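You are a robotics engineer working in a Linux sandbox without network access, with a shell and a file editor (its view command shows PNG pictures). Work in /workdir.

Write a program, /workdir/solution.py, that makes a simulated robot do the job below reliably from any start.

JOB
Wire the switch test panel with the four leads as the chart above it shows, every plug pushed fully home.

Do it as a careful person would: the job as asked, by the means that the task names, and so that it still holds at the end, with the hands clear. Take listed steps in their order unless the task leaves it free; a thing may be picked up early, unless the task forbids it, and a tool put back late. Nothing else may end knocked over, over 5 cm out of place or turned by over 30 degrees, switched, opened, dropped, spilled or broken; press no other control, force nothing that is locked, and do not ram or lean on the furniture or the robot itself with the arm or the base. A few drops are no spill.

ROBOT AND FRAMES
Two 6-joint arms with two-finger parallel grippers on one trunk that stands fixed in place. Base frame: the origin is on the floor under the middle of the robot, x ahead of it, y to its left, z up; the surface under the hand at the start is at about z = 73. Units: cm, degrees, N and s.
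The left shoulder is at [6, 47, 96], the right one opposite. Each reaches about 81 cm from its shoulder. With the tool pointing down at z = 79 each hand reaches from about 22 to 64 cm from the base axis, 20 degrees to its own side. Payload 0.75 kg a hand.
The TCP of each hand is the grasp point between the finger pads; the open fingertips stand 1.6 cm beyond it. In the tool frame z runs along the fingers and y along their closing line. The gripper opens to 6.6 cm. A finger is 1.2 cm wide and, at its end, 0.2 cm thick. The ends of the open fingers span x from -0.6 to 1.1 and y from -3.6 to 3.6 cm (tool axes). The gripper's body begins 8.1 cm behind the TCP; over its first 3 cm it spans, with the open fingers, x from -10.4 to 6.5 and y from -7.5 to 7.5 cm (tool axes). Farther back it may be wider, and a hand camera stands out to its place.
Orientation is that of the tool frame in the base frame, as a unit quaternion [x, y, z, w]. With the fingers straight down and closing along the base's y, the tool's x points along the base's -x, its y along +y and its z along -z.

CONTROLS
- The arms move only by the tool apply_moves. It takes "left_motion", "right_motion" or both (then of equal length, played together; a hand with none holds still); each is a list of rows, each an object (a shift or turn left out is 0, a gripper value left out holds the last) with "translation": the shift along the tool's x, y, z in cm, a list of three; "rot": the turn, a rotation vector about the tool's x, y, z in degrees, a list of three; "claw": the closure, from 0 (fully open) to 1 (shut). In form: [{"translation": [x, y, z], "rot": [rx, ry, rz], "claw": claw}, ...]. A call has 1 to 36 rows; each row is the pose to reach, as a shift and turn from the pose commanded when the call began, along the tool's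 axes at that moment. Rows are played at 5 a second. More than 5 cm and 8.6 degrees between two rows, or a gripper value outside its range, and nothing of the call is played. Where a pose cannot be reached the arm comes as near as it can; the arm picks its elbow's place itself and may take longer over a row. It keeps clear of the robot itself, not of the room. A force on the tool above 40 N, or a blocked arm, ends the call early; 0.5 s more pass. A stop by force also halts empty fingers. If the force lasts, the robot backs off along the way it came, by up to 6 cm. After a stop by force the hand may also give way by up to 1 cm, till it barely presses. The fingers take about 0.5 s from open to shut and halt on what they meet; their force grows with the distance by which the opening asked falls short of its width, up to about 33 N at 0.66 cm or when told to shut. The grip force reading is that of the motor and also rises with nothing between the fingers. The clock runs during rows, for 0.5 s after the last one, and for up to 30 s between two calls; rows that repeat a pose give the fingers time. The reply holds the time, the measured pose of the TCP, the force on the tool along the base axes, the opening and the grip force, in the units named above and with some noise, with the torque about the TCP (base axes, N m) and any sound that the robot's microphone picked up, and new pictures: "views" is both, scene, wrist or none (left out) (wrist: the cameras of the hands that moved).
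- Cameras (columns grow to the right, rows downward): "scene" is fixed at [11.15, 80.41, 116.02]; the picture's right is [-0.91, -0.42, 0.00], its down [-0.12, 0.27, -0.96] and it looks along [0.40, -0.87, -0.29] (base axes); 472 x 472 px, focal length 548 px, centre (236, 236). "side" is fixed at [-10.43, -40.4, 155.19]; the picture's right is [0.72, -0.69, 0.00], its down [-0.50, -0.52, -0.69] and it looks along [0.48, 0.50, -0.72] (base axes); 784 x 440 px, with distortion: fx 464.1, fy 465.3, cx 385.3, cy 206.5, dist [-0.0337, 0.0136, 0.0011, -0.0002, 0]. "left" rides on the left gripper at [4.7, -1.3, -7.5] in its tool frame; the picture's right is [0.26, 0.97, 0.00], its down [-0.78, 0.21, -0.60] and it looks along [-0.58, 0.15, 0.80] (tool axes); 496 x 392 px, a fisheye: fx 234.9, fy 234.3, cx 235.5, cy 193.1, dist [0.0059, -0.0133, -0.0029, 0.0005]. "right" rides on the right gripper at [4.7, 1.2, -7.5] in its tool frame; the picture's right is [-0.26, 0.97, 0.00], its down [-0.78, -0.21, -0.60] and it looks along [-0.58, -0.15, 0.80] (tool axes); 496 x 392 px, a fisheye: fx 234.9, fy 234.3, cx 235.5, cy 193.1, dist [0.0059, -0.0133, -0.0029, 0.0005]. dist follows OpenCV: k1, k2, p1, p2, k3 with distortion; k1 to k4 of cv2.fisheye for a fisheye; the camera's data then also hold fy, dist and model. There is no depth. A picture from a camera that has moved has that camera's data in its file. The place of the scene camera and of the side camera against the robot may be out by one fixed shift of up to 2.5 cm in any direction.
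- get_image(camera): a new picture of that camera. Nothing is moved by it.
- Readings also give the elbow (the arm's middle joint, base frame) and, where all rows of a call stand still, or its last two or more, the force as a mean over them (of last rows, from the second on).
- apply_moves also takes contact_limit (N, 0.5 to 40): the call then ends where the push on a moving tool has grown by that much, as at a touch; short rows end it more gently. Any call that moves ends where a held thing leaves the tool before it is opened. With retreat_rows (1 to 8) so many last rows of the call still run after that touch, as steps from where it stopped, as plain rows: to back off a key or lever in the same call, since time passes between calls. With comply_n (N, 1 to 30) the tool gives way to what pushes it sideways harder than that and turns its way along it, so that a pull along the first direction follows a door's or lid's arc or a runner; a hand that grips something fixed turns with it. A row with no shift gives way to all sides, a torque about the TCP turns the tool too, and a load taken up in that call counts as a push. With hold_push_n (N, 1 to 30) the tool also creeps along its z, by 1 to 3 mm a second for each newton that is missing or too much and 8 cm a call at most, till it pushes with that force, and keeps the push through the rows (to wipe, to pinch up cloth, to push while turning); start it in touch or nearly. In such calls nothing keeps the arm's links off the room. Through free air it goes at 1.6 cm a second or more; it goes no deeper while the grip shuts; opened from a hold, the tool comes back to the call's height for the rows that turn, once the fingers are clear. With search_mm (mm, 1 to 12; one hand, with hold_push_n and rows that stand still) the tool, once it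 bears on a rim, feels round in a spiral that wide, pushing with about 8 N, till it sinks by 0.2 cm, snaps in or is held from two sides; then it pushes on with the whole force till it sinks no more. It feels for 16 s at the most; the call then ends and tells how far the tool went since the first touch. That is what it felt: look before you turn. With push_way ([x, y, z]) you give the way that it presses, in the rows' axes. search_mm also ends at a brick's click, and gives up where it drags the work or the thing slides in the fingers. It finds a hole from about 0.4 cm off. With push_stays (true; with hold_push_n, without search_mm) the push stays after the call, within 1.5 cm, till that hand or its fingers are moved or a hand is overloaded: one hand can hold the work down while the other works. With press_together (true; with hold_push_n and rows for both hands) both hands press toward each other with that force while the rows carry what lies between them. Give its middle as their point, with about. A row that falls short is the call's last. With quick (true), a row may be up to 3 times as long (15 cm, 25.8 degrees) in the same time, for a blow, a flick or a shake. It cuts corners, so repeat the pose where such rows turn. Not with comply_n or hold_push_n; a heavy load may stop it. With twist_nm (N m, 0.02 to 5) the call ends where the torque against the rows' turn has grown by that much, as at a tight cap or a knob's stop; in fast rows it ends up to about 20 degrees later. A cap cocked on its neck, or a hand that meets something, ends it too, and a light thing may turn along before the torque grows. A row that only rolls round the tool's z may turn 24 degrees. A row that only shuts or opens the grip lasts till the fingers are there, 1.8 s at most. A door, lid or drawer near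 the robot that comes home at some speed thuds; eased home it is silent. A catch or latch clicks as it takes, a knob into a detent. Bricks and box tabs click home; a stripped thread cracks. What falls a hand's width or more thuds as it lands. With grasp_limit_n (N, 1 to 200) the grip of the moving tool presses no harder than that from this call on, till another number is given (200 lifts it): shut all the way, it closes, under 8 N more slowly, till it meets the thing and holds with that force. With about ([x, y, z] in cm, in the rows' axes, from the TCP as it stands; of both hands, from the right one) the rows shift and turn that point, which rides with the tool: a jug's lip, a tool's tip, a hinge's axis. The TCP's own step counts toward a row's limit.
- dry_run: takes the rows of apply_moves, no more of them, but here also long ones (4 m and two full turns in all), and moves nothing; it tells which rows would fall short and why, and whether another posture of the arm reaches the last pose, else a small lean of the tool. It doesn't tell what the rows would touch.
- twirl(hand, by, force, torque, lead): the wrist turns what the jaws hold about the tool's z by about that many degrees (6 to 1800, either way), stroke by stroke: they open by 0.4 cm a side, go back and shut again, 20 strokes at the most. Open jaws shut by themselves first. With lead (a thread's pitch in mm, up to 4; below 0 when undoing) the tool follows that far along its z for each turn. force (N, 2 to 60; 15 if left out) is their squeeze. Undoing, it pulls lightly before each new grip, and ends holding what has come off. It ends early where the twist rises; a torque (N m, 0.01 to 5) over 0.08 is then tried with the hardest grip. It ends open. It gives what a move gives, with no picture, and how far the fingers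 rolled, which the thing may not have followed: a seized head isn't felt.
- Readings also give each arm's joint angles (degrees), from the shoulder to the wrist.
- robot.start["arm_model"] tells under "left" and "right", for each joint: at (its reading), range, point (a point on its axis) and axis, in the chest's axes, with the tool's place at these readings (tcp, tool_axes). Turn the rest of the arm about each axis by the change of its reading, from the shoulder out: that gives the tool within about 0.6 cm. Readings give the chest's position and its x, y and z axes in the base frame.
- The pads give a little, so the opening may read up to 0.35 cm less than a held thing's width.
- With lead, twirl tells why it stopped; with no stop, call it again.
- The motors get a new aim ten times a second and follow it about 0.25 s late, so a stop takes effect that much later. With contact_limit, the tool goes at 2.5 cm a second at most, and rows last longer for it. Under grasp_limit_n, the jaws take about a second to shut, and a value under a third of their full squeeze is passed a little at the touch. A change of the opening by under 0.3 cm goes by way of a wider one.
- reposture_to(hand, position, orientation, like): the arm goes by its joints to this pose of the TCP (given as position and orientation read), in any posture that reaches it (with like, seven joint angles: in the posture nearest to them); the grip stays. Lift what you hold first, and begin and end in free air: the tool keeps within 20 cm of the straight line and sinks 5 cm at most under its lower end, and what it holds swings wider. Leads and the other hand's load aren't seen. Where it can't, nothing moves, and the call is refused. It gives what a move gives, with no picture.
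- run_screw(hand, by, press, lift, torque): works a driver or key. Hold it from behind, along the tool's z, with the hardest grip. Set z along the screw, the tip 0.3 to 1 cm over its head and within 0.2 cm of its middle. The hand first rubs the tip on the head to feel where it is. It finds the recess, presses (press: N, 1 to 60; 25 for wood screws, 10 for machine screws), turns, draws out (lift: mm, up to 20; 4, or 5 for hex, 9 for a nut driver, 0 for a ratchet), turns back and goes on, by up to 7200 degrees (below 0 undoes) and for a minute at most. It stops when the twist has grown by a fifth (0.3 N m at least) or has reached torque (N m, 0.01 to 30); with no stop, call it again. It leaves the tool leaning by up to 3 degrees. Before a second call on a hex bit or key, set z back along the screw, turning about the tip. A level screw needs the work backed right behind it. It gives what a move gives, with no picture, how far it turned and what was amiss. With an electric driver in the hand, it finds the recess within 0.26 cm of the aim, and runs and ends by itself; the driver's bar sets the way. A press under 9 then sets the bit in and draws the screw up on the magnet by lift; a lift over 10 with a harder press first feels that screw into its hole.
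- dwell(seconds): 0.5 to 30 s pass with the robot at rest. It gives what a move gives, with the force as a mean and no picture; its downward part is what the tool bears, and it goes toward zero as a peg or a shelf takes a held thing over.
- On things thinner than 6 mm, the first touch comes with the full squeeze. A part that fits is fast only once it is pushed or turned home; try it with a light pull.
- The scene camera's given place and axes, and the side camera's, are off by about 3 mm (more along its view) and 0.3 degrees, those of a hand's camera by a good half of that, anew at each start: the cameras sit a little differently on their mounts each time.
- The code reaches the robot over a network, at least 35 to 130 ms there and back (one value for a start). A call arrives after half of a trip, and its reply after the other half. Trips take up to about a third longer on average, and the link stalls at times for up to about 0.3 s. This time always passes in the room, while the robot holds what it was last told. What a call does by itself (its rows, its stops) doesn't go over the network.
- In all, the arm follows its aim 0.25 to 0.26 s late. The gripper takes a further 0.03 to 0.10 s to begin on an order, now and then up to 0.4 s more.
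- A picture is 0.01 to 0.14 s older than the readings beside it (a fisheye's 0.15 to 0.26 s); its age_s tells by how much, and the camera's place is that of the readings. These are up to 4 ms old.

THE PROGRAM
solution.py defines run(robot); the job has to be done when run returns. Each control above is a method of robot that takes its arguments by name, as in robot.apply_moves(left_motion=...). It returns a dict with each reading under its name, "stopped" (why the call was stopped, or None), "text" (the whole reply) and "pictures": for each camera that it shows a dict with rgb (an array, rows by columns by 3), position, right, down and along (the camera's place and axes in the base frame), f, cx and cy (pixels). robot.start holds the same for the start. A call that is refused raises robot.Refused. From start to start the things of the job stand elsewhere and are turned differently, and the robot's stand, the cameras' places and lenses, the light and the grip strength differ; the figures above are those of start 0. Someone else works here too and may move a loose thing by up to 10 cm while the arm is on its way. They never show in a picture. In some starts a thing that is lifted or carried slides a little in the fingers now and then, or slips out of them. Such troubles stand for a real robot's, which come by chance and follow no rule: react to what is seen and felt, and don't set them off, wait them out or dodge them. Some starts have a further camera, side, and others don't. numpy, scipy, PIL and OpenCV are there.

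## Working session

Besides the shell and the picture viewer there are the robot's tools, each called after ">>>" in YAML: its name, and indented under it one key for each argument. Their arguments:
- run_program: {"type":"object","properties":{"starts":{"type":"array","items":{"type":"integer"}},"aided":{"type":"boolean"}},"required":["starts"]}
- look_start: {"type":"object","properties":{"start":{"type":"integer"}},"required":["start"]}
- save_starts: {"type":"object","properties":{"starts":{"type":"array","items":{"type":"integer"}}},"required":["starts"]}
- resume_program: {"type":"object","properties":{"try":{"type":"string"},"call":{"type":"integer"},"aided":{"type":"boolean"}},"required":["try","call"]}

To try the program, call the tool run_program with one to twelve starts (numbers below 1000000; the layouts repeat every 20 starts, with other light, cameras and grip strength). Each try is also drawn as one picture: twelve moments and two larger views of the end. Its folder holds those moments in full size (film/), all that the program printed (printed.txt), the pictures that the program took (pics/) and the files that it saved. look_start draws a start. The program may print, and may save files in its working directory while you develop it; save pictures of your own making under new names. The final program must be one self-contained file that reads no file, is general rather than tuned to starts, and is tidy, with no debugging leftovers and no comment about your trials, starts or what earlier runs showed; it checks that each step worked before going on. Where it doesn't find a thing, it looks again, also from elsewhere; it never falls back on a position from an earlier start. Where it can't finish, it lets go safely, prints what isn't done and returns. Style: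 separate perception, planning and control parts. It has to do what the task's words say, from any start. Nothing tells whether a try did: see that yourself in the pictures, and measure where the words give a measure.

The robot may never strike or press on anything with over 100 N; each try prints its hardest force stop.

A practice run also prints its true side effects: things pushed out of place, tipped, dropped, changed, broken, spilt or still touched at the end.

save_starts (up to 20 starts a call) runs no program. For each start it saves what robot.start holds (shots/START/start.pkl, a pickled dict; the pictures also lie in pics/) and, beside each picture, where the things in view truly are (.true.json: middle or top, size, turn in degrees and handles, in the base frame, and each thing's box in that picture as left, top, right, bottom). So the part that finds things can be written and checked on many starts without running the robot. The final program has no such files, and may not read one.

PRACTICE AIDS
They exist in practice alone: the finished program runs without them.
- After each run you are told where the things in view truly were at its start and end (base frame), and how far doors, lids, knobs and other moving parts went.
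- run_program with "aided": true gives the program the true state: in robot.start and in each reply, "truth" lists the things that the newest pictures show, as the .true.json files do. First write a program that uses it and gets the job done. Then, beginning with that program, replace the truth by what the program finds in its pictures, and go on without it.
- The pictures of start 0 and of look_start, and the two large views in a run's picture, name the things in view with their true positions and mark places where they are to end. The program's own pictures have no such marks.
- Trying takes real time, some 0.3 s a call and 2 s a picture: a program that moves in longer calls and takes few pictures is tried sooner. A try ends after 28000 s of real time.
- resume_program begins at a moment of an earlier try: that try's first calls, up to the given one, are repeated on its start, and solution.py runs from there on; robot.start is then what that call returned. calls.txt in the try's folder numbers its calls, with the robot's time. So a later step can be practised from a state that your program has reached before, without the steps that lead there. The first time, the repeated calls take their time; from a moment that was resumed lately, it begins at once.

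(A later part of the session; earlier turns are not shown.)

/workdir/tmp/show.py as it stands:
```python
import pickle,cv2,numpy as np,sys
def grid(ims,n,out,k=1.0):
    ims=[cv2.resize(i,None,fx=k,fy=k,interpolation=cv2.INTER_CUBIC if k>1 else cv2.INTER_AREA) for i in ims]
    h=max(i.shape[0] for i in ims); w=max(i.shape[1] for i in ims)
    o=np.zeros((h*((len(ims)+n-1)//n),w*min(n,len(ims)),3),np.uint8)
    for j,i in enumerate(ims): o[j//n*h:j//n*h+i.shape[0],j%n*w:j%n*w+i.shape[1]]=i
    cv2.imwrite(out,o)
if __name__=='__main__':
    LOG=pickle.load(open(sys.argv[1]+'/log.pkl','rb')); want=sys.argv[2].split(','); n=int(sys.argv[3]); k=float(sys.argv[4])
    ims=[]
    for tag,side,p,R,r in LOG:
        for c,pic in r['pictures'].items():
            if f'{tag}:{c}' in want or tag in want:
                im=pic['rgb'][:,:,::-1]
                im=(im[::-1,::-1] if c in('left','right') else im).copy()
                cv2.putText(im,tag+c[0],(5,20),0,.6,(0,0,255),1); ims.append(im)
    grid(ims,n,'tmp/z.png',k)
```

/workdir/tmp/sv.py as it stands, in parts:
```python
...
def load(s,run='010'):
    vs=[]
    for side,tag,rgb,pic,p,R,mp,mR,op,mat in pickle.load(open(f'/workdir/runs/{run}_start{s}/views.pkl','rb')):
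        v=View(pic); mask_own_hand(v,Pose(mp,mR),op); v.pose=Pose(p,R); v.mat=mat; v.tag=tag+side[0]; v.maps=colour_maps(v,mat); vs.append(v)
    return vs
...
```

View /workdir/runs/014_start51/film.png

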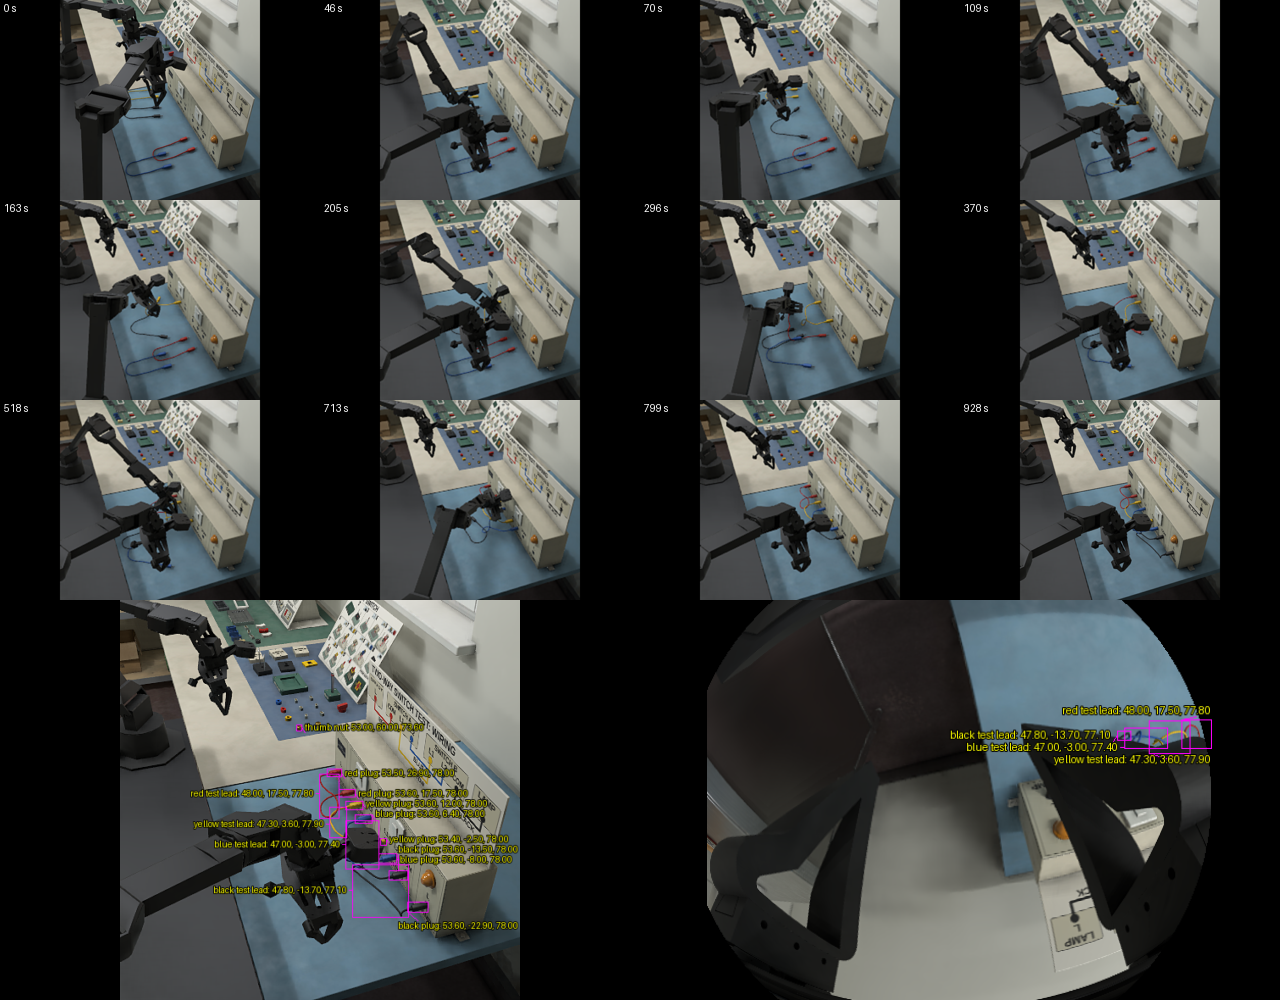

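```bash
cd /workdir && for r in 51 43; do echo == $r; grep -E "SCENE|MOVE|SETBACK|PUSH|PRESS|AGAIN|END|stopped" runs/014_start$r/notes.txt | cut -c1-260; done
```

```text
== 51
[8] SCENE t=58 sim=25 6 views []  red:(-6.7,-10.5,0.7,7|0.92) (-5.9,-17.2,0.6,6|0.91) yellow:(-9.0,23.6,0.7,-12|0.94) (-7.4,30.3,0.6,-12|0.92) blue:(-18.8,-22.4,0.8,-1|0.92) (-18.8,-15.6,0.9,-1|0.90) black:(-13.1,8.4,0.6,-14|0.94) (-11.4,15.0,0.6,-14|0.92)
[8] MOVE t=61 black [-13.14   8.39] -14 left tilt 40  open 3.2   cost 2.3 -> (array([-14.5,  -6. ]), -20)
[23] SCENE t=126 sim=75 4 views []  red:(-6.7,-10.5,0.7,7|0.90) (-5.9,-17.2,0.6,6|0.91) yellow:(-9.0,23.7,0.7,-13|0.93) (-7.5,30.3,0.7,-12|0.91) blue:(-18.8,-22.4,0.8,-1|0.90) (-18.8,-15.6,0.8,-1|0.89) black:(-14.6,-6.2,0.6,-30|0.95) (-11.6,13.5,0.6,34|0.94)
[23] MOVE t=129 yellow [-7.46 30.29] -12 left tilt 40  open 3.2   cost 3.3 -> 2
[52]   PUSH True roll 0.0 q [ 45.  44.  84. 128. -34. -94.]
[70] SCENE t=263 sim=172 12 views [2]  red:(-6.7,-10.5,0.7,6|0.92) (-5.9,-17.3,0.6,6|0.95) yellow:(-8.0,21.1,0.6,54|0.92) blue:(-18.8,-22.4,0.9,-1|0.94) (-18.7,-15.6,0.8,-0|0.91) black:(-14.6,-6.2,0.6,-30|0.93) (-11.6,13.5,0.6,33|0.83)
[70] MOVE t=264 yellow [-8.   21.14] 54 left tilt 40  open 3.2   cost 3.1 -> 4
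[96]   PUSH True roll -15.0 q [ 53.  60.  52. -38.  39.  85.]
[104] SCENE t=368 sim=233 4 views [2, 4]  red:(-6.7,-10.5,0.7,6|0.90) (-5.9,-17.2,0.6,6|0.90) blue:(-18.8,-22.4,0.8,-1|0.88) (-18.7,-15.6,0.8,-0|0.92) black:(-14.6,-6.2,0.6,-30|0.93) (-11.6,13.5,0.5,34|0.94)
[104] MOVE t=369 black [-11.58  13.51] 34 left tilt 40  open 3.2   cost 2.2 -> (array([-19.,   0.]), 0)
[119] SCENE t=427 sim=272 4 views [2, 4]  red:(-6.7,-10.5,0.7,7|0.91) (-5.9,-17.2,0.6,6|0.91) blue:(-18.8,-22.4,0.8,-0|0.89) (-18.7,-15.6,0.8,-1|0.89) black:(-19.0,0.0,0.6,-0|0.88) (-15.9,-6.5,0.6,0|0.86)
[119] MOVE t=429 red [ -5.93 -17.23] 6 right tilt 40  open 3.2   cost 6.8 -> (array([-16.,  12.]), 60)
[134] SCENE t=522 sim=316 4 views [2, 4]  red:(-16.0,11.5,0.8,59|0.95) (-6.2,-8.0,0.7,-13|0.91) blue:(-18.7,-22.1,0.8,-28|0.89) (-17.8,-6.7,1.1,-12|0.81) black:(-19.0,0.0,0.6,-0|0.81) (-15.8,-5.3,0.5,4|0.62)
[134] MOVE t=523 red [-15.99  11.5 ] 59 left tilt 40  open 3.2   cost 7.2 -> 1
[162]   PUSH True roll 0.0 q [ 40.  39.  96. -63.  28.  96.]
[170] SCENE t=663 sim=380 4 views [1, 2, 4]  red:(-7.3,-5.4,0.7,-50|0.72) blue:(-17.8,-1.8,0.8,33|0.95) (-18.6,-22.1,0.8,-32|0.90) black:(-19.0,0.0,0.6,1|0.84) (-16.1,-4.9,0.5,8|0.85)
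[170] MOVE t=666 red [-7.33 -5.39] -50 left tilt 30  open 3.2  CABLE cost 10.4 -> (array([-14.5,  12. ]), -60)
[176]    ! ['stopped in row 7 (left hand): the force on the tool passed its limit at 40 N (the readings are from after the stop); the commanded pose is now the measured one']
[176] SETBACK the left arm didn't get there (stopped in row 7 (left hand): the force on the tool passed its limit at 40 N (the readings are from after the stop); the commanded pose is now the measured one)
[187] SCENE t=772 sim=424 4 views [1, 2, 4]  red:(-7.2,-4.8,0.7,-54|0.87) blue:(-17.7,-1.8,0.7,33|0.96) (-18.7,-22.1,0.8,-32|0.90) black:(-19.0,0.0,0.6,-0|0.84) (-16.2,-5.0,0.6,9|0.84)
[187] MOVE t=773 red [-7.18 -4.78] -54 left tilt 40  open 3.2 FOULED  cost 6.4 -> 0
[190] SETBACK the red plug is no longer where it was
[198] SCENE t=825 sim=456 4 views [1, 2, 4]  red:(-7.2,-4.8,0.7,-55|0.82) blue:(-17.8,-1.8,0.8,33|0.96) (-18.7,-22.1,0.8,-32|0.90) black:(-19.1,-0.0,0.7,0|0.84) (-16.2,-5.0,0.6,8|0.85)
[198] MOVE t=826 red [-7.2  -4.78] -55 left tilt 46  open 3.2 FOULED  cost 7.6 -> 0
[208]    ! ['stopped in row 10 (left hand): the force on the tool passed its limit at 40 N (the readings are from after the stop); the commanded pose is now the measured one']
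[208] SETBACK the left arm didn't get there (stopped in row 10 (left hand): the force on the tool passed its limit at 40 N (the readings are from after the stop); the commanded pose is now the measured one)
[211]   withdraw the left arm didn't get there (stopped in row 10 (left hand): the force on the tool passed its limit at 40 N (the readings are from after the stop); the commanded pose is now the measured one)
[218] SCENE t=944 sim=504 4 views [1, 2, 4]  red:(-4.8,-2.0,0.7,-44|0.77) blue:(-17.8,-1.8,0.7,33|0.94) (-18.7,-22.1,0.7,-32|0.90) black:(-19.0,0.0,0.6,0|0.85) (-16.2,-4.9,0.6,8|0.83)
[218] MOVE t=945 red [-4.85 -1.98] -44 left tilt 40  open 3.2   cost 2.4 -> 0
[243]   PUSH True roll 0.0 q [ 30.  31. 110. -80.  19. 107.]
[251] SCENE t=1092 sim=563 4 views [0, 1, 2, 4]  blue:(-17.7,-1.8,0.7,33|0.95) (-18.7,-22.1,0.8,-32|0.91) black:(-19.0,0.0,0.6,1|0.87) (-16.1,-4.9,0.6,8|0.85)
[251] MOVE t=1094 black [-16.14  -4.94] 8 right tilt 33  open 3.2   cost 3.3 -> (array([-22.,   6.]), 20)
[266] SCENE t=1181 sim=603 4 views [0, 1, 2, 4]  blue:(-17.7,-1.6,0.7,25|0.96) (-18.7,-22.0,0.8,-37|0.89) black:(-19.1,1.8,0.5,41|0.92) (-22.4,6.2,0.7,36|0.89)
[266] MOVE t=1181 blue [-17.72  -1.59] 25 right tilt 40  open 3.2   cost 2.7 -> 5
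[297]   PUSH True roll 0.0 q [ 49.  48.  77. -52.  37.  87.]
[305] SCENE t=1302 sim=664 4 views [0, 1, 2, 4, 5]  blue:(-18.3,-22.6,0.8,-71|0.95) black:(-22.9,6.3,0.6,72|0.96) (-17.6,3.6,0.5,80|0.96)
[305] MOVE t=1303 blue [-18.25 -22.59] -71 right tilt 40  open 3.2   cost 4.0 -> 3
[335]   PUSH True roll 28.0 q [ 53.  60.  57. -48.  25. 102.]
[343] SCENE t=1421 sim=731 4 views [0, 1, 2, 3, 4, 5]  black:(-22.5,5.8,0.6,99|0.97) (-15.5,6.8,0.5,107|0.95)
[343] MOVE t=1422 black [-15.48   6.81] 107 right tilt 40  open 3.2   cost 5.6 -> 6
[372]   PUSH True roll 0.0 q [ 44.  42.  89. 123. -35. -89.]
[380] SCENE t=1541 sim=801 4 views [0, 1, 2, 3, 4, 5, 6]  black:(-24.3,6.5,0.7,144|0.91)
[380] MOVE t=1542 black [-24.32   6.49] 144 left tilt -40 rev open 3.2   cost 4.5 -> (array([-17.5, -12. ]), 80)
[396] SCENE t=1616 sim=849 4 views [0, 1, 2, 3, 4, 5, 6]  black:(-19.4,-14.8,0.6,140|0.91)
[396] MOVE t=1616 black [-19.42 -14.79] 140 right tilt 40  open 3.2   cost 2.2 -> 7
[428]   PUSH True roll 0.0 q [ 35.  34. 107. 102. -26. -73.]
[436] SCENE t=1768 sim=927 4 views [0, 1, 2, 3, 4, 5, 6, 7]  
[436] END t=1768
== 43
[8] SCENE t=53 sim=25 6 views []  red:(-14.9,-8.7,0.7,10|0.89) (-16.1,-1.9,0.7,11|0.88) yellow:(-5.8,20.5,0.6,35|0.93) (-9.7,26.1,0.6,36|0.90) blue:(-13.4,-20.8,0.7,20|0.95) (-11.1,-27.2,0.8,21|0.94) black:(-6.9,5.8,0.5,37|0.88) (-2.8,0.3,0.5,37|0.77)
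[8] MOVE t=60 blue [-13.39 -20.83] 20 right tilt 40  open 3.2   cost 2.4 -> (array([-20.5, -16. ]), 60)
[23] SCENE t=129 sim=77 4 views []  red:(-14.9,-8.7,0.7,10|0.91) (-16.1,-1.9,0.7,11|0.90) yellow:(-5.8,20.5,0.6,36|0.92) (-9.7,26.1,0.6,36|0.89) blue:(-20.3,-15.8,0.9,58|0.96) (-11.0,-27.2,0.7,14|0.92) black:(-6.9,5.8,0.5,36|0.86) (-2.8,0.3,0.6,38|0.72)
[23] MOVE t=134 black [-6.89  5.78] 36 left tilt 40  open 3.2   cost 7.7 -> (array([-13., -20.]), -60)
[39] SCENE t=201 sim=130 4 views []  red:(-14.9,-8.6,0.7,9|0.87) (-16.1,-1.9,0.7,10|0.91) yellow:(-5.8,20.5,0.6,36|0.93) (-9.7,26.1,0.6,36|0.89) blue:(-20.3,-15.8,0.8,58|0.96) (-11.0,-27.2,0.7,15|0.92) black:(-13.1,-19.7,0.6,-54|0.90) (-7.3,-2.4,0.5,85|0.84)
[39] MOVE t=203 black [-13.1  -19.71] -54 right tilt 40  open 3.2   cost 6.7 -> 6
[68]   PUSH True roll 0.0 q [ 55.  44.  87. 117. -40. -83.]
[76] SCENE t=300 sim=196 4 views [6]  red:(-14.9,-8.7,0.7,10|0.90) (-16.1,-2.0,0.6,10|0.90) yellow:(-5.7,20.5,0.5,36|0.93) (-9.7,26.0,0.5,37|0.92) blue:(-20.3,-15.8,0.8,58|0.94) (-11.0,-27.2,0.7,14|0.91) black:(-6.7,-3.9,0.5,118|0.86)
[76] MOVE t=302 black [-6.67 -3.91] 118 left tilt -40 rev open 3.2   cost 4.7 -> (array([-13., -16.]), 80)
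[92] SCENE t=363 sim=247 4 views [6]  red:(-14.9,-8.6,0.6,10|0.91) (-16.1,-1.9,0.6,10|0.90) yellow:(-5.7,20.5,0.6,36|0.92) (-9.7,26.0,0.6,36|0.92) blue:(-20.3,-15.8,0.8,58|0.95) (-11.0,-27.2,0.7,14|0.92) black:(-12.7,-17.6,0.9,109|0.93)
[92] MOVE t=364 black [-12.65 -17.65] 109 right tilt 40  open 3.2   cost 1.9 -> 7
[116]   PUSH False roll 0.0 q [ 48.  33. 109. 104. -31. -71.]
[117] SETBACK the black plug has slid in the fingers
[138] SCENE t=584 sim=356 12 views [6]  red:(-14.9,-8.6,0.7,10|0.93) (-16.0,-1.9,0.7,10|0.94) yellow:(-5.8,20.5,0.6,35|0.94) (-9.8,26.0,0.6,36|0.94) blue:(-20.3,-15.8,0.7,60|0.91) (-11.1,-27.1,0.8,13|0.93) black:(-14.7,-16.5,0.7,64|0.78)
[138] MOVE t=586 blue [-11.07 -27.09] 13 right tilt 40  open 3.2   cost 2.0 -> (array([ -8.5, -30. ]), 20)
[163] SCENE t=710 sim=430 12 views [6]  red:(-14.9,-8.6,0.7,10|0.92) (-16.0,-1.9,0.7,10|0.93) yellow:(-5.8,20.5,0.6,35|0.96) (-9.8,26.1,0.6,36|0.95) blue:(-20.1,-15.8,0.7,71|0.92) (-8.5,-29.8,0.8,20|0.94) black:(-14.7,-16.5,0.7,64|0.78)
[163] MOVE t=712 black [-14.72 -16.48] 64 right tilt 40  open 3.2   cost 1.4 -> 7
[190]   PUSH False roll 0.0 q [ 48.  33. 109. -78.  27. 109.]
[191] SETBACK the black plug has slid in the fingers
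[212] SCENE t=942 sim=533 12 views [6]  red:(-14.9,-8.6,0.7,10|0.93) (-16.0,-1.9,0.7,10|0.94) yellow:(-5.8,20.5,0.6,35|0.94) (-9.8,26.1,0.6,35|0.94) blue:(-20.0,-15.8,0.8,72|0.91) (-8.5,-29.8,0.8,20|0.95) black:(-14.0,-16.6,0.8,37|0.63)
[212] MOVE t=943 black [-14.02 -16.55] 37 right tilt 46  open 3.2   cost 4.2 -> 7
[219] SETBACK the black plug has slid in the fingers
[240] SCENE t=1128 sim=624 12 views [6]  red:(-14.9,-8.6,0.7,10|0.92) (-16.0,-1.9,0.7,10|0.93) yellow:(-5.8,20.5,0.6,35|0.96) (-9.8,26.1,0.6,35|0.94) blue:(-20.1,-15.8,0.7,71|0.92) (-8.5,-29.8,0.8,20|0.94) black:(-13.2,-15.8,0.8,17|0.70)
[240] MOVE t=1130 red [-16.04  -1.86] 10 left tilt 40  open 3.2   cost 2.0 -> (array([-19.,   6.]), 20)
[265] SCENE t=1266 sim=700 12 views [6]  red:(-19.1,5.8,0.6,22|0.90) (-14.9,-8.1,0.7,-14|0.93) yellow:(-5.8,20.5,0.6,35|0.96) (-9.8,26.1,0.7,36|0.94) blue:(-20.1,-15.8,0.8,71|0.91) (-8.5,-29.8,0.8,20|0.94) black:(-13.2,-15.8,0.8,17|0.71)
[265] MOVE t=1268 yellow [-5.78 20.51] 35 left tilt 40  open 3.2   cost 1.8 -> 2
[292]   PUSH True roll 0.0 q [ 44.  36. 102. 115. -28. -79.]
[310] SCENE t=1404 sim=803 12 views [2, 6]  red:(-19.1,5.8,0.7,23|0.91) (-14.9,-8.1,0.7,-14|0.92) yellow:(-9.7,26.0,0.6,47|0.92) blue:(-20.1,-15.8,0.8,71|0.92) (-8.5,-29.8,0.8,20|0.93) black:(-13.2,-15.8,0.8,17|0.71)
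[310] MOVE t=1405 yellow [-9.66 25.96] 47 left tilt 40  open 3.2   cost 1.5 -> 4
[331]   PUSH False roll 0.0 q [ 56.  52.  70. 134. -44. -94.]
[356]   PUSH True roll 0.0 q [ 55.  53.  66. 137. -45. -98.]
[374] SCENE t=1579 sim=924 12 views [2, 4, 6]  red:(-19.1,5.8,0.7,23|0.90) (-14.9,-8.1,0.7,-14|0.92) blue:(-20.1,-15.8,0.8,71|0.92) (-8.5,-29.8,0.8,20|0.94) black:(-13.2,-15.8,0.8,17|0.71)
[374] MOVE t=1579 black [-13.17 -15.81] 17 right tilt 40  open 3.2   cost 5.9 -> 7
[403]   PUSH True roll 0.0 q [ 47.  34. 106. -78.  28. 109.]
[411] SCENE t=1689 sim=988 4 views [2, 4, 6, 7]  red:(-19.1,5.8,0.5,23|0.92) (-14.9,-8.2,0.6,-14|0.90) blue:(-20.1,-15.8,0.8,70|0.96) (-8.4,-29.9,0.7,21|0.89)
[411] MOVE t=1690 red [-19.12   5.83] 23 left tilt 40  open 3.2   cost 1.5 -> 1
[434]   PUSH False roll 0.0 q [ 38.  30. 113. -76.  27. 108.]
[459]   PUSH True roll 0.0 q [ 37.  31. 110. -67.  27.  99.]
[467] SCENE t=1836 sim=1068 4 views [1, 2, 4, 6, 7]  red:(-14.4,-5.7,0.6,-79|0.89) blue:(-20.1,-15.9,0.8,70|0.96) (-8.4,-29.9,0.7,21|0.89)
[467] MOVE t=1837 red [-14.41  -5.75] -79 left tilt 40  open 3.2 FOULED  cost 5.4 -> 0
[497]   PUSH True roll 0.0 q [  25.   25.  124. -106.   20.  129.]
[505] SCENE t=1954 sim=1134 4 views [0, 1, 2, 4, 6, 7]  blue:(-20.1,-15.9,0.8,70|0.96) (-8.4,-29.9,0.7,21|0.89)
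[505] MOVE t=1955 blue [ -8.37 -29.87] 21 right tilt 40  open 3.2   cost 2.4 -> 5
[534]   PUSH True roll 0.0 q [ 59.  51.  72. 122. -47. -88.]
[542] SCENE t=2052 sim=1193 4 views [0, 1, 2, 4, 5, 6, 7]  blue:(-21.6,-5.7,0.6,100|0.97)
[542] MOVE t=2054 blue [-21.63  -5.66] 100 right tilt 40  open 3.2   cost 2.9 -> (array([-19.,   6.]), 80)
[557] SCENE t=2115 sim=1238 4 views [0, 1, 2, 4, 5, 6, 7]  blue:(-18.9,5.7,0.6,85|0.93)
[557] MOVE t=2116 blue [-18.88   5.72] 85 left tilt 40  open 3.2   cost 4.6 -> 3
[584]   PUSH True roll 0.0 q [ 49.  41.  92. 121. -33. -82.]
[592] SCENE t=2246 sim=1307 4 views [0, 1, 2, 3, 4, 5, 6, 7]  
[592] END t=2246
```

```bash
cd /workdir && cat > tmp/th.py <<'EOF'
import sys,pickle,numpy as np
np.set_printoptions(precision=2,suppress=True,linewidth=200)
run=sys.argv[1]; L=pickle.load(open(f'/workdir/runs/{run}/log.pkl','rb'))
# history of seated plugs' truth
last={}
for e in L:
    for t in e.get('truth') or []:
        if t['name'].endswith(' plug') and t['centre'][2]>77.5 and t['centre'][2]<78.4 and e['tag']=='survey':
            c=np.array(t['centre']); key=(t['name'],round(c[1]/2))
            v=np.r_[c,t['yaw'],t['tilt']]
            if key not in last or np.abs(last[key]-v)[:3].max()>0.04:
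                print(e['n'],t['name'],v); last[key]=v
EOF
python3 tmp/th.py 014_start51; sed -n '/^\[170\] MOVE/,/^\[218\] MOVE/p' runs/014_start51/notes.txt | cut -c1-220; cat tmp/sh.py
```

```text
55 yellow plug [ 53.6  12.   78.  -90.   90. ]
99 yellow plug [ 53.6  -2.5  78.  -94.   89. ]
165 red plug [53.6 17.5 78.  90.  90. ]
182 yellow plug [ 53.4  -2.5  78.  -62.   90. ]
246 red plug [53.5 26.9 78.  91.  89. ]
300 blue plug [ 53.6  -8.   78.  -90.   89. ]
338 blue plug [ 53.6   6.5  78.  -90.   89. ]
375 blue plug [ 53.6   6.4  78.  -88.   90. ]
375 black plug [ 53.6 -13.5  78.   89.   91. ]
391 black plug [ 53.6 -13.4  78.   89.   90. ]
431 black plug [ 53.6 -13.5  78.   90.   90. ]
431 black plug [ 53.6 -22.9  78.  -92.   90. ]
[170] MOVE t=666 red [-7.33 -5.39] -50 left tilt 30  open 3.2  CABLE cost 10.4 -> (array([-14.5,  12. ]), -60)
[171]    plug [-7.51 -5.38  0.84] -51.9 0.9 0.66
[175]    inhand [0. 0. 0.] tip [-6.34 -7.02  3.69] true-mid [-0.05  0.51 -2.6 ] (118, 70)
[175]   took 0.32 [0. 0. 0.]
[176]    ! ['stopped in row 7 (left hand): the force on the tool passed its limit at 40 N (the readings are from after the stop); the commanded pose is now the measured one']
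[176] SETBACK the left arm didn't get there (stopped in row 7 (left hand): the force on the tool passed its limit at 40 N (the readings are from after the stop); the commanded pose is now the measured one)
[178]    inhand [0. 0. 0.] tip [-6.41 -7.47  2.85] true-mid [ 0.57  0.79 -2.12] (132, 82)
[187] SCENE t=772 sim=424 4 views [1, 2, 4]  red:(-7.2,-4.8,0.7,-54|0.87) blue:(-17.7,-1.8,0.7,33|0.96) (-18.7,-22.1,0.8,-32|0.90) black:(-19.0,0.0,0.6,-0|0.84) (-16.2,-5.0,0.6,9|0.84)
[187] MOVE t=773 red [-7.18 -4.78] -54 left tilt 40  open 3.2 FOULED  cost 6.4 -> 0
[188]    plug [-7.2  -4.86  0.69] -55.1 0.53 0.63
[189]    plug [-7.17 -4.87  0.65] -55.1 0.53 0.7
[190] SETBACK the red plug is no longer where it was
[191]   withdraw the red plug is no longer where it was
[198] SCENE t=825 sim=456 4 views [1, 2, 4]  red:(-7.2,-4.8,0.7,-55|0.82) blue:(-17.8,-1.8,0.8,33|0.96) (-18.7,-22.1,0.8,-32|0.90) black:(-19.1,-0.0,0.7,0|0.84) (-16.2,-5.0,0.6,8|0.85)
[198] MOVE t=826 red [-7.2  -4.78] -55 left tilt 46  open 3.2 FOULED  cost 7.6 -> 0
[199]    plug [-7.19 -4.88  0.69] -55.4 0.65 0.77
[200]    plug [-7.14 -4.95  0.64] -54.9 0.87 1.0
[203]    plug [-7.05 -4.89  0.67] -55.3 0.95 0.73
[207]    inhand [0.   0.1  0.41] tip [-5.91 -4.73  5.77] true-mid [-0.12  0.18  0.01] (127, 90)
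[207]   took 1.17 [-0.03  0.11 -0.03]
[208]    ! ['stopped in row 10 (left hand): the force on the tool passed its limit at 40 N (the readings are from after the stop); the commanded pose is now the measured one']
[208] SETBACK the left arm didn't get there (stopped in row 10 (left hand): the force on the tool passed its limit at 40 N (the readings are from after the stop); the commanded pose is now the measured one)
[210]    inhand [0.08 0.08 0.99] tip [-3.81 -7.66  8.38] true-mid [-0.15  0.29 -0.07] (126, 94)
[211]   withdraw the left arm didn't get there (stopped in row 10 (left hand): the force on the tool passed its limit at 40 N (the readings are from after the stop); the commanded pose is now the measured one)
[218] SCENE t=944 sim=504 4 views [1, 2, 4]  red:(-4.8,-2.0,0.7,-44|0.77) blue:(-17.8,-1.8,0.7,33|0.94) (-18.7,-22.1,0.7,-32|0.90) black:(-19.0,0.0,0.6,0|0.85) (-16.2,-4.9,0.6,8|0.83)
[218] MOVE t=945 red [-4.85 -1.98] -44 left tilt 40  open 3.2   cost 2.4 -> 0
import pickle,sys
from lib import *
from show import grid
def logof(run): return pickle.load(open(f'/workdir/runs/{run}/log.pkl','rb'))
def view(e):
    v=View(e['pic']); mask_own_hand(v,Pose(*e['mount']),e['w']); v.pose=Pose(*e['pose']); mask_balls(v,e['partner']+[0,0,0,.8]); v.maps=colour_maps(v,e['mat']); return v
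if __name__=='__main__':
    L=logof(sys.argv[1]); ims=[]
    for n in map(int,sys.argv[2].split(',')):
        e=[e for e in L if e['n']<=n and 'pic' in e][-1]; im=e['pic']['rgb'][::-1,::-1,::-1].copy(); cv2.putText(im,'%d %s'%(e['n'],e['tag']),(5,20),0,.6,(0,0,255),1); ims.append(im)
    grid(ims,int(sys.argv[3]),'/workdir/tmp/z.png',float(sys.argv[4]))
```

```bash
cd /workdir/tmp && python3 sh.py 014_start51 162,164,166,171,173,175,178,181,188,199,207,210 4 0.9; tail -5 ../runs/014_start51/calls.txt | cut -c1-300; sed -n '176p;208p' ../runs/014_start51/calls.txt | cut -c1-600
```

```text
432 913.1 s apply_moves
433 919.7 s apply_moves
434 922.7 s apply_moves
435 925.5 s apply_moves
436 927.6 s apply_moves
176 398.8 s apply_moves
208 478.4 s apply_moves
```

View /workdir/tmp/z.png

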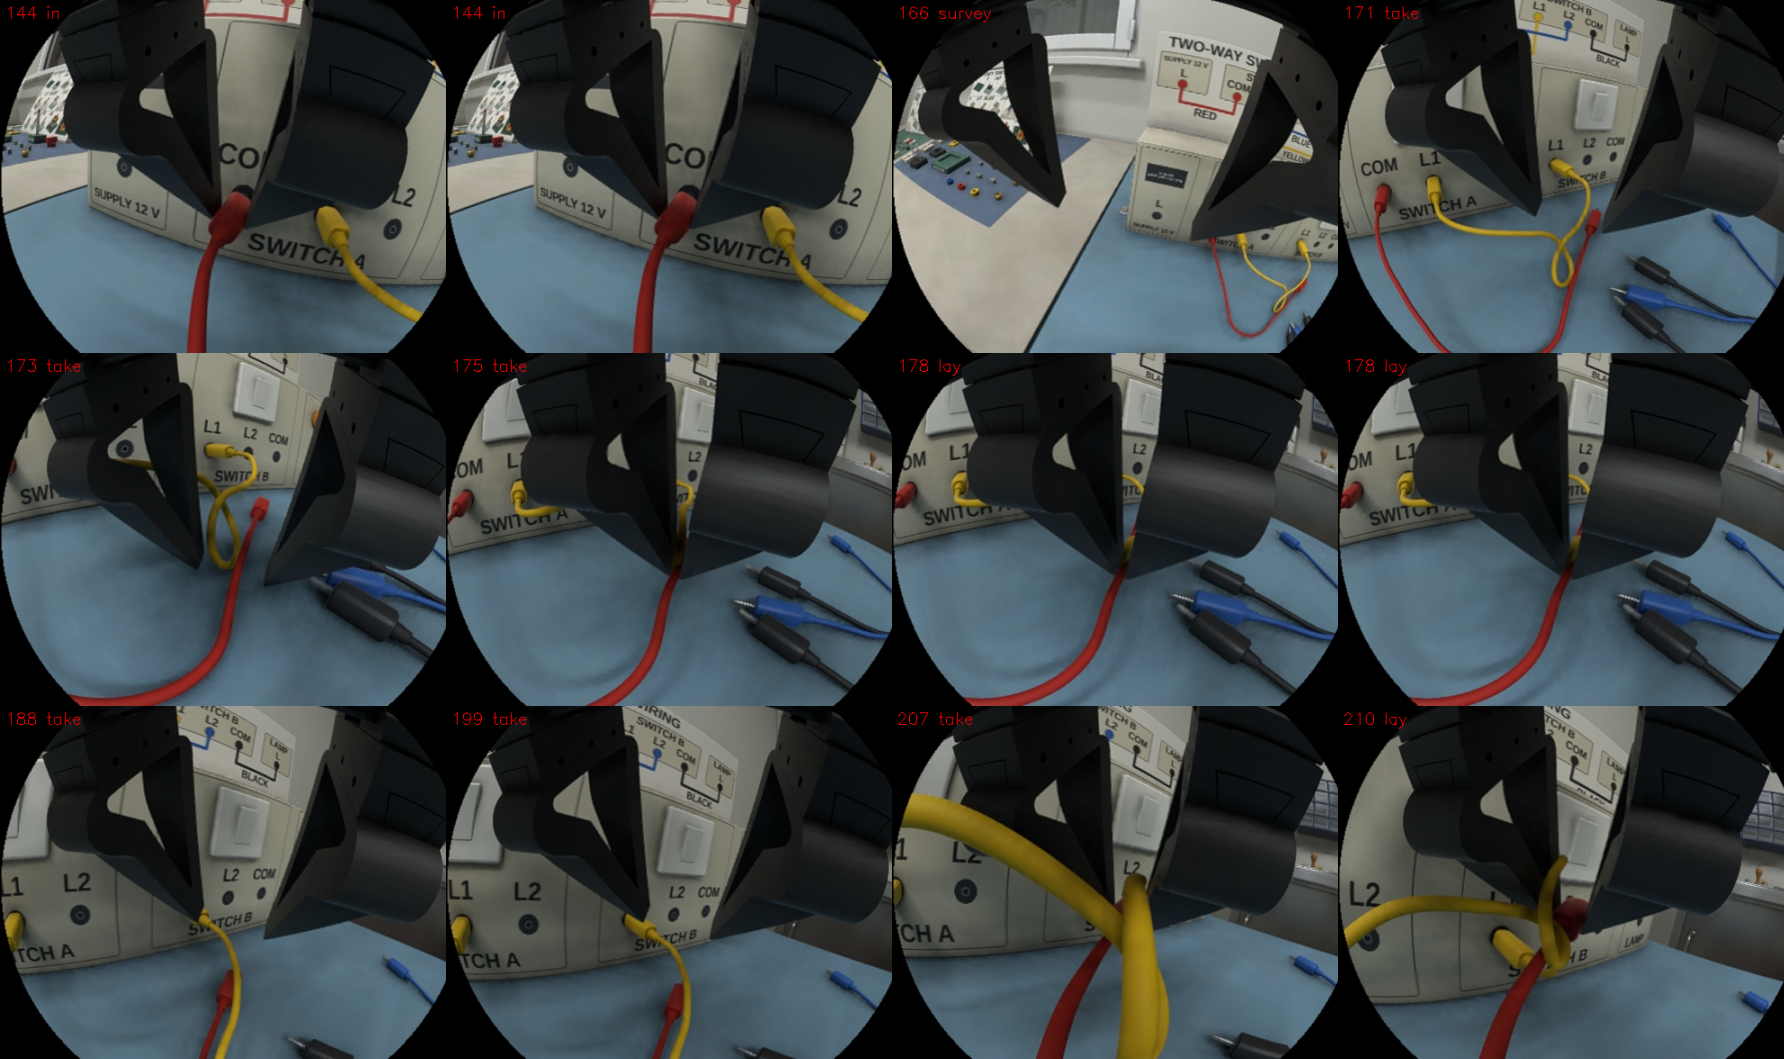

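```bash
cd /workdir/tmp && sed -n '/^\[92\] MOVE/,/^\[240\] SCENE/p' ../runs/014_start43/notes.txt | grep -v SCENE | cut -c1-330; python3 sh.py 014_start43 93,95,99,101,103,117,164,171,173,191,216,219 4 0.9; python3 pu.py 014_start43 014_start44 014_start46 014_start51 | tail -50
```

```text
[92] MOVE t=364 black [-12.65 -17.65] 109 right tilt 40  open 3.2   cost 1.9 -> 7
[93]    plug [-12.76 -17.55   1.07] 105.0 0.74 0.85
[94]    plug [-12.7  -17.51   1.13] 104.5 0.75 0.83
[95]    plug [-12.7  -17.46   1.11] 103.9 0.71 0.64
[98]    inhand [ 0.08  0.25 -1.27] tip [-13.52 -14.36   6.18] true-mid [ 0.03 -0.08 -0.32] (137, 87)
[98]   took 1.23 [-0.08 -0.02  0.29]
[99]    inhand [-0.1   0.22 -4.09] tip [ -3.34 -24.84   6.86] true-mid [ 0.24 -0.05 -0.13] (-70, 98)
[100]    inhand [-0.09  0.17 -2.99] tip [ -1.43 -24.97   4.87] true-mid [ 0.23 -0.05 -0.12] (-61, 95)
[103]    inhand [ 0.7   0.74 -0.14] tip [  0.36 -24.88   5.44] true-mid [-0.47 -0.02 -0.63] (-61, 95)
[104]    inhand [-0.02  0.03 -1.54] tip [ -0.49 -24.98   4.56] true-mid [-0.01  0.03 -0.  ] (-70, 99)
[105]    inhand [-0.02  0.38 -9.89] tip [ -0.76 -25.16   4.95] true-mid [0.32 0.07 0.16] (-72, 98)
[106]    inhand [-0.02 -0.02 -0.21] tip [ -0.29 -24.91   4.54] true-mid [ 0.15 -0.07  0.11] (9, 90)
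[107]    inhand [-0.06 -0.03 -0.52] tip [ -0.29 -25.09   5.05] true-mid [ 0.09 -0.07  0.05] (-70, 98)
[107]    lined -1.42/.04/.01 -1.08/-.05/-.02 -.72/-.06/-.02 -.39/.13/-.00 -.00/.04/.17 -.43/-.21/-.21 -.48/.08/-.08 -.30/-.05/.03
[116]    pushed -.17/.17/.01 -.10/.13/-.08 -.09/.13/-.09 -.07/.10/-.12 -.05/.11/-.13 -.04/.09/-.14 -.03/.11/-.16 -.03/.11/-.17 -.10/.09/-.23
[116]   PUSH False roll 0.0 q [ 48.  33. 109. 104. -31. -71.]
[117]    inhand [0.65 0.63 0.86] tip [  0.53 -24.9    5.39] true-mid [-0.53 -0.03 -0.6 ] (-72, 98)
[117] SETBACK the black plug has slid in the fingers
[119]    inhand [0.1  0.21 1.12] tip [-13.72 -14.67   5.86] true-mid [-0.11 -0.09 -0.31] (25, 100)
[138] MOVE t=586 blue [-11.07 -27.09] 13 right tilt 40  open 3.2   cost 2.0 -> (array([ -8.5, -30. ]), 20)
[139]    plug [-11.14 -27.14   0.87] 13.5 0.93 1.0
[140]    plug [-11.06 -27.13   0.8 ] 13.0 0.88 1.0
[141]    plug [-11.01 -27.12   0.72] 12.3 0.83 0.96
[143]    inhand [0.14 0.03 2.96] tip [-10.09 -26.77   6.09] true-mid [ 0.01  0.01 -0.05] (13, 90)
[143]   took 1.21 [ 0.17 -0.14  0.02]
[144]    inhand [0.11 0.04 3.29] tip [ -5.68 -28.79   5.45] true-mid [ 0.   -0.14 -0.01] (20, 90)
[163] MOVE t=712 black [-14.72 -16.48] 64 right tilt 40  open 3.2   cost 1.4 -> 7
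[164]    plug [-14.81 -16.45   0.69] 63.1 0.66 0.72
[165]    plug [-14.78 -16.44   0.69] 62.9 0.53 0.57
[167]    plug [-14.74 -16.49   0.68] 63.1 0.33 0.41
[173]    inhand [0.67 0.46 2.1 ] tip [-13.71 -15.18   6.5 ] true-mid [-0.05 -0.12 -0.22] (-112, 98)
[173]   took 1.32 [-0.21 -0.24  0.75]
[174]    inhand [ 0.16  0.59 -0.81] tip [ -3.4  -24.82   7.35] true-mid [ 0.39 -0.03 -0.19] (-175, 100)
[175]    inhand [ 0.09  0.59 -1.08] tip [ -1.49 -24.95   4.96] true-mid [ 0.49 -0.04 -0.16] (-175, 97)
[178]    inhand [-0.05  0.59 -1.3 ] tip [ -0.63 -25.06   5.04] true-mid [ 0.63 -0.01 -0.13] (-175, 97)
[178]    lined -1.38/.08/.03 -1.22/-.08/-.10 -.82/-.05/-.02 -.42/-.07/.05
[190]    pushed -.54/.01/-.08 -.49/.02/-.10 -.44/-.01/-.12 -.36/-.00/-.12 -.34/.01/-.12 -.31/-.01/-.11 -.25/.01/-.06 -.20/.03/-.04 .01/.00/.04 .05/.01/.06 .08/.02/.05 .07/.03/.03
[190]   PUSH False roll 0.0 q [ 48.  33. 109. -78.  27. 109.]
[191]    inhand [  0.57   0.95 -13.28] tip [  0.77 -24.98   5.69] true-mid [-0.13  0.   -0.21] (-178, 93)
[191] SETBACK the black plug has slid in the fingers
[193]    inhand [0.72 0.42 2.3 ] tip [-13.18 -13.24   6.14] true-mid [-0.02 -0.13 -0.24] (-114, 95)
[212] MOVE t=943 black [-14.02 -16.55] 37 right tilt 46  open 3.2   cost 4.2 -> 7
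[213]    plug [-14.09 -16.56   0.74] 37.4 0.53 0.55
[214]    plug [-14.08 -16.64   0.82] 37.9 0.42 0.72
[216]    plug [-14.04 -16.64   0.82] 38.8 0.44 0.38
[218]    inhand [0.59 0.45 3.49] tip [-13.06 -15.47   6.53] true-mid [ 0.33  0.33 -0.02] (-139, 84)
[218]   took 1.19 [-0.22 -0.06  0.24]
[219]    inhand [0.82 0.4  7.27] tip [ -3.15 -24.97   6.63] true-mid [ 0.24 -0.05 -0.04] (-178, 87)
[219] SETBACK the black plug has slid in the fingers
[221]    inhand [0.69 0.45 6.56] tip [-11.02 -14.33   6.  ] true-mid [ 0.24  0.21 -0.1 ] (-141, 85)
43 68 bla OK F 15 start tilt 90 | entry z 0.02 tilt 92 | end d 1.37 true 1.4 dy -0.02 dz 0.09 tilt 91 yaw 1.0 roll 0.0
43 292 yel OK F 15 start tilt 90 | entry z -0.07 tilt 93 | end d 1.43 true 1.3 dy -0.04 dz 0.00 tilt 93 yaw 1.0 roll 0.0
43 356 yel OK F 14 start tilt 90 | entry z 0.09 tilt 91 | end d 1.40 true 1.3 dy -0.03 dz 0.01 tilt 90 yaw -1.0 roll 0.0
43 403 bla OK F 13 start tilt 91 | entry z -0.08 tilt 91 | end d 1.33 true 1.4 dy 0.00 dz 0.06 tilt 90 yaw 0.0 roll 0.0
43 459 red OK F 14 start tilt 90 | entry z 0.01 tilt 90 | end d 1.61 true 1.3 dy -0.04 dz 0.01 tilt 90 yaw 1.0 roll 0.0
43 497 red OK F 13 start tilt 91 | entry z -0.02 tilt 91 | end d 1.53 true 1.4 dy -0.01 dz 0.02 tilt 90 yaw 0.0 roll 0.0
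43 534 blu OK F 11 start tilt 92 | entry z -0.07 tilt 92 | end d 1.33 true 1.3 dy -0.06 dz 0.07 tilt 91 yaw 1.0 roll 0.0
43 584 blu OK F 10 start tilt 92 | entry z -0.01 tilt 91 | end d 1.38 true 1.3 dy -0.04 dz 0.01 tilt 91 yaw 1.0 roll 0.0
44 65 red OK F 11 start tilt 91 | entry z -0.06 tilt 91 | end d 1.49 true 1.3 dy 0.01 dz 0.08 tilt 90 yaw 1.0 roll 0.0
44 102 red OK F 13 start tilt 90 | entry z -0.01 tilt 91 | end d 1.49 true 1.4 dy 0.03 dz 0.07 tilt 90 yaw 0.0 roll 0.0
44 166 yel OK F 13 start tilt 93 | entry z -0.02 tilt 92 | end d 1.17 true 1.3 dy -0.01 dz 0.22 tilt 88 yaw 0.0 roll 0.0
44 200 yel OK F 12 start tilt 90 | entry z 0.06 tilt 90 | end d 1.37 true 1.3 dy 0.04 dz -0.06 tilt 91 yaw 1.0 roll -15.0
44 240 blu OK F 15 start tilt 93 | entry z -0.03 tilt 91 | end d 1.53 true 1.4 dy 0.05 dz 0.18 tilt 87 yaw 1.0 roll 0.0
44 278 blu OK F 12 start tilt 93 | entry z 0.13 tilt 91 | end d 1.16 true 1.3 dy 0.01 dz 0.07 tilt 89 yaw 1.0 roll 28.0
44 315 bla OK F 14 start tilt 92 | entry z 0.04 tilt 93 | end d 1.33 true 1.4 dy -0.01 dz 0.17 tilt 91 yaw 1.0 roll 0.0
44 352 bla OK F 15 start tilt 91 | entry z -0.15 tilt 90 | end d 1.43 true 1.4 dy 0.01 dz 0.09 tilt 91 yaw 0.0 roll 0.0
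46 65 red OK F 14 start tilt 91 | entry z 0.02 tilt 91 | end d 1.36 true 1.3 dy -0.02 dz 0.01 tilt 90 yaw 1.0 roll 0.0
46 110 red OK F 12 start tilt 90 | entry z 0.05 tilt 90 | end d 1.48 true 1.4 dy 0.02 dz -0.07 tilt 90 yaw 0.0 roll 0.0
46 162 bla OK F 13 start tilt 90 | entry z -0.01 tilt 90 | end d 1.20 true 1.3 dy -0.05 dz 0.04 tilt 89 yaw 0.0 roll 0.0
46 198 bla OK F 13 start tilt 89 | entry z 0.01 tilt 89 | end d 1.21 true 1.2 dy 0.00 dz 0.01 tilt 88 yaw -1.0 roll 0.0
46 250 yel OK F 15 start tilt 90 | entry z 0.15 tilt 89 | end d 1.30 true 1.3 dy -0.03 dz -0.01 tilt 89 yaw -1.0 roll 0.0
46 288 yel OK F 14 start tilt 90 | entry z -0.04 tilt 93 | end d 1.35 true 1.4 dy 0.04 dz 0.11 tilt 91 yaw -2.0 roll -15.0
46 333 blu OK F 22 start tilt 93 | entry z -0.00 tilt 93 | end d 1.53 true 1.1 dy 0.00 dz 0.11 tilt 94 yaw -1.0 roll 0.0
46 368 blu OK F 14 start tilt 94 | entry z -0.05 tilt 93 | end d 1.41 true 1.4 dy -0.07 dz 0.20 tilt 91 yaw -1.0 roll 28.0
51 52 yel OK F 13 start tilt 89 | entry z 0.10 tilt 91 | end d 1.27 true 1.3 dy -0.02 dz -0.01 tilt 90 yaw -1.0 roll 0.0
51 96 yel OK F 15 start tilt 90 | entry z 0.10 tilt 91 | end d 0.96 true 1.0 dy -0.06 dz -0.08 tilt 92 yaw 10.0 roll -15.0
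51 162 red OK F 11 start tilt 91 | entry z -0.13 tilt 90 | end d 1.44 true 1.3 dy 0.02 dz 0.00 tilt 89 yaw 180.0 roll 0.0
51 243 red OK F 11 start tilt 90 | entry z -0.03 tilt 91 | end d 1.47 true 1.3 dy -0.02 dz 0.10 tilt 88 yaw 181.0 roll 0.0
51 297 blu OK F 15 start tilt 92 | entry z -0.11 tilt 90 | end d 1.55 true 1.3 dy -0.03 dz 0.11 tilt 88 yaw 0.0 roll 0.0
51 335 blu OK F 14 start tilt 92 | entry z 0.12 tilt 90 | end d 1.36 true 1.4 dy -0.06 dz 0.04 tilt 90 yaw -1.0 roll 28.0
51 372 bla OK F 14 start tilt 91 | entry z 0.02 tilt 91 | end d 1.44 true 1.4 dy -0.03 dz 0.04 tilt 90 yaw 179.0 roll 0.0
51 428 bla OK F 21 start tilt 92 | entry z 0.12 tilt 88 | end d 1.19 true 1.3 dy 0.00 dz 0.06 tilt 86 yaw -1.0 roll 0.0
```

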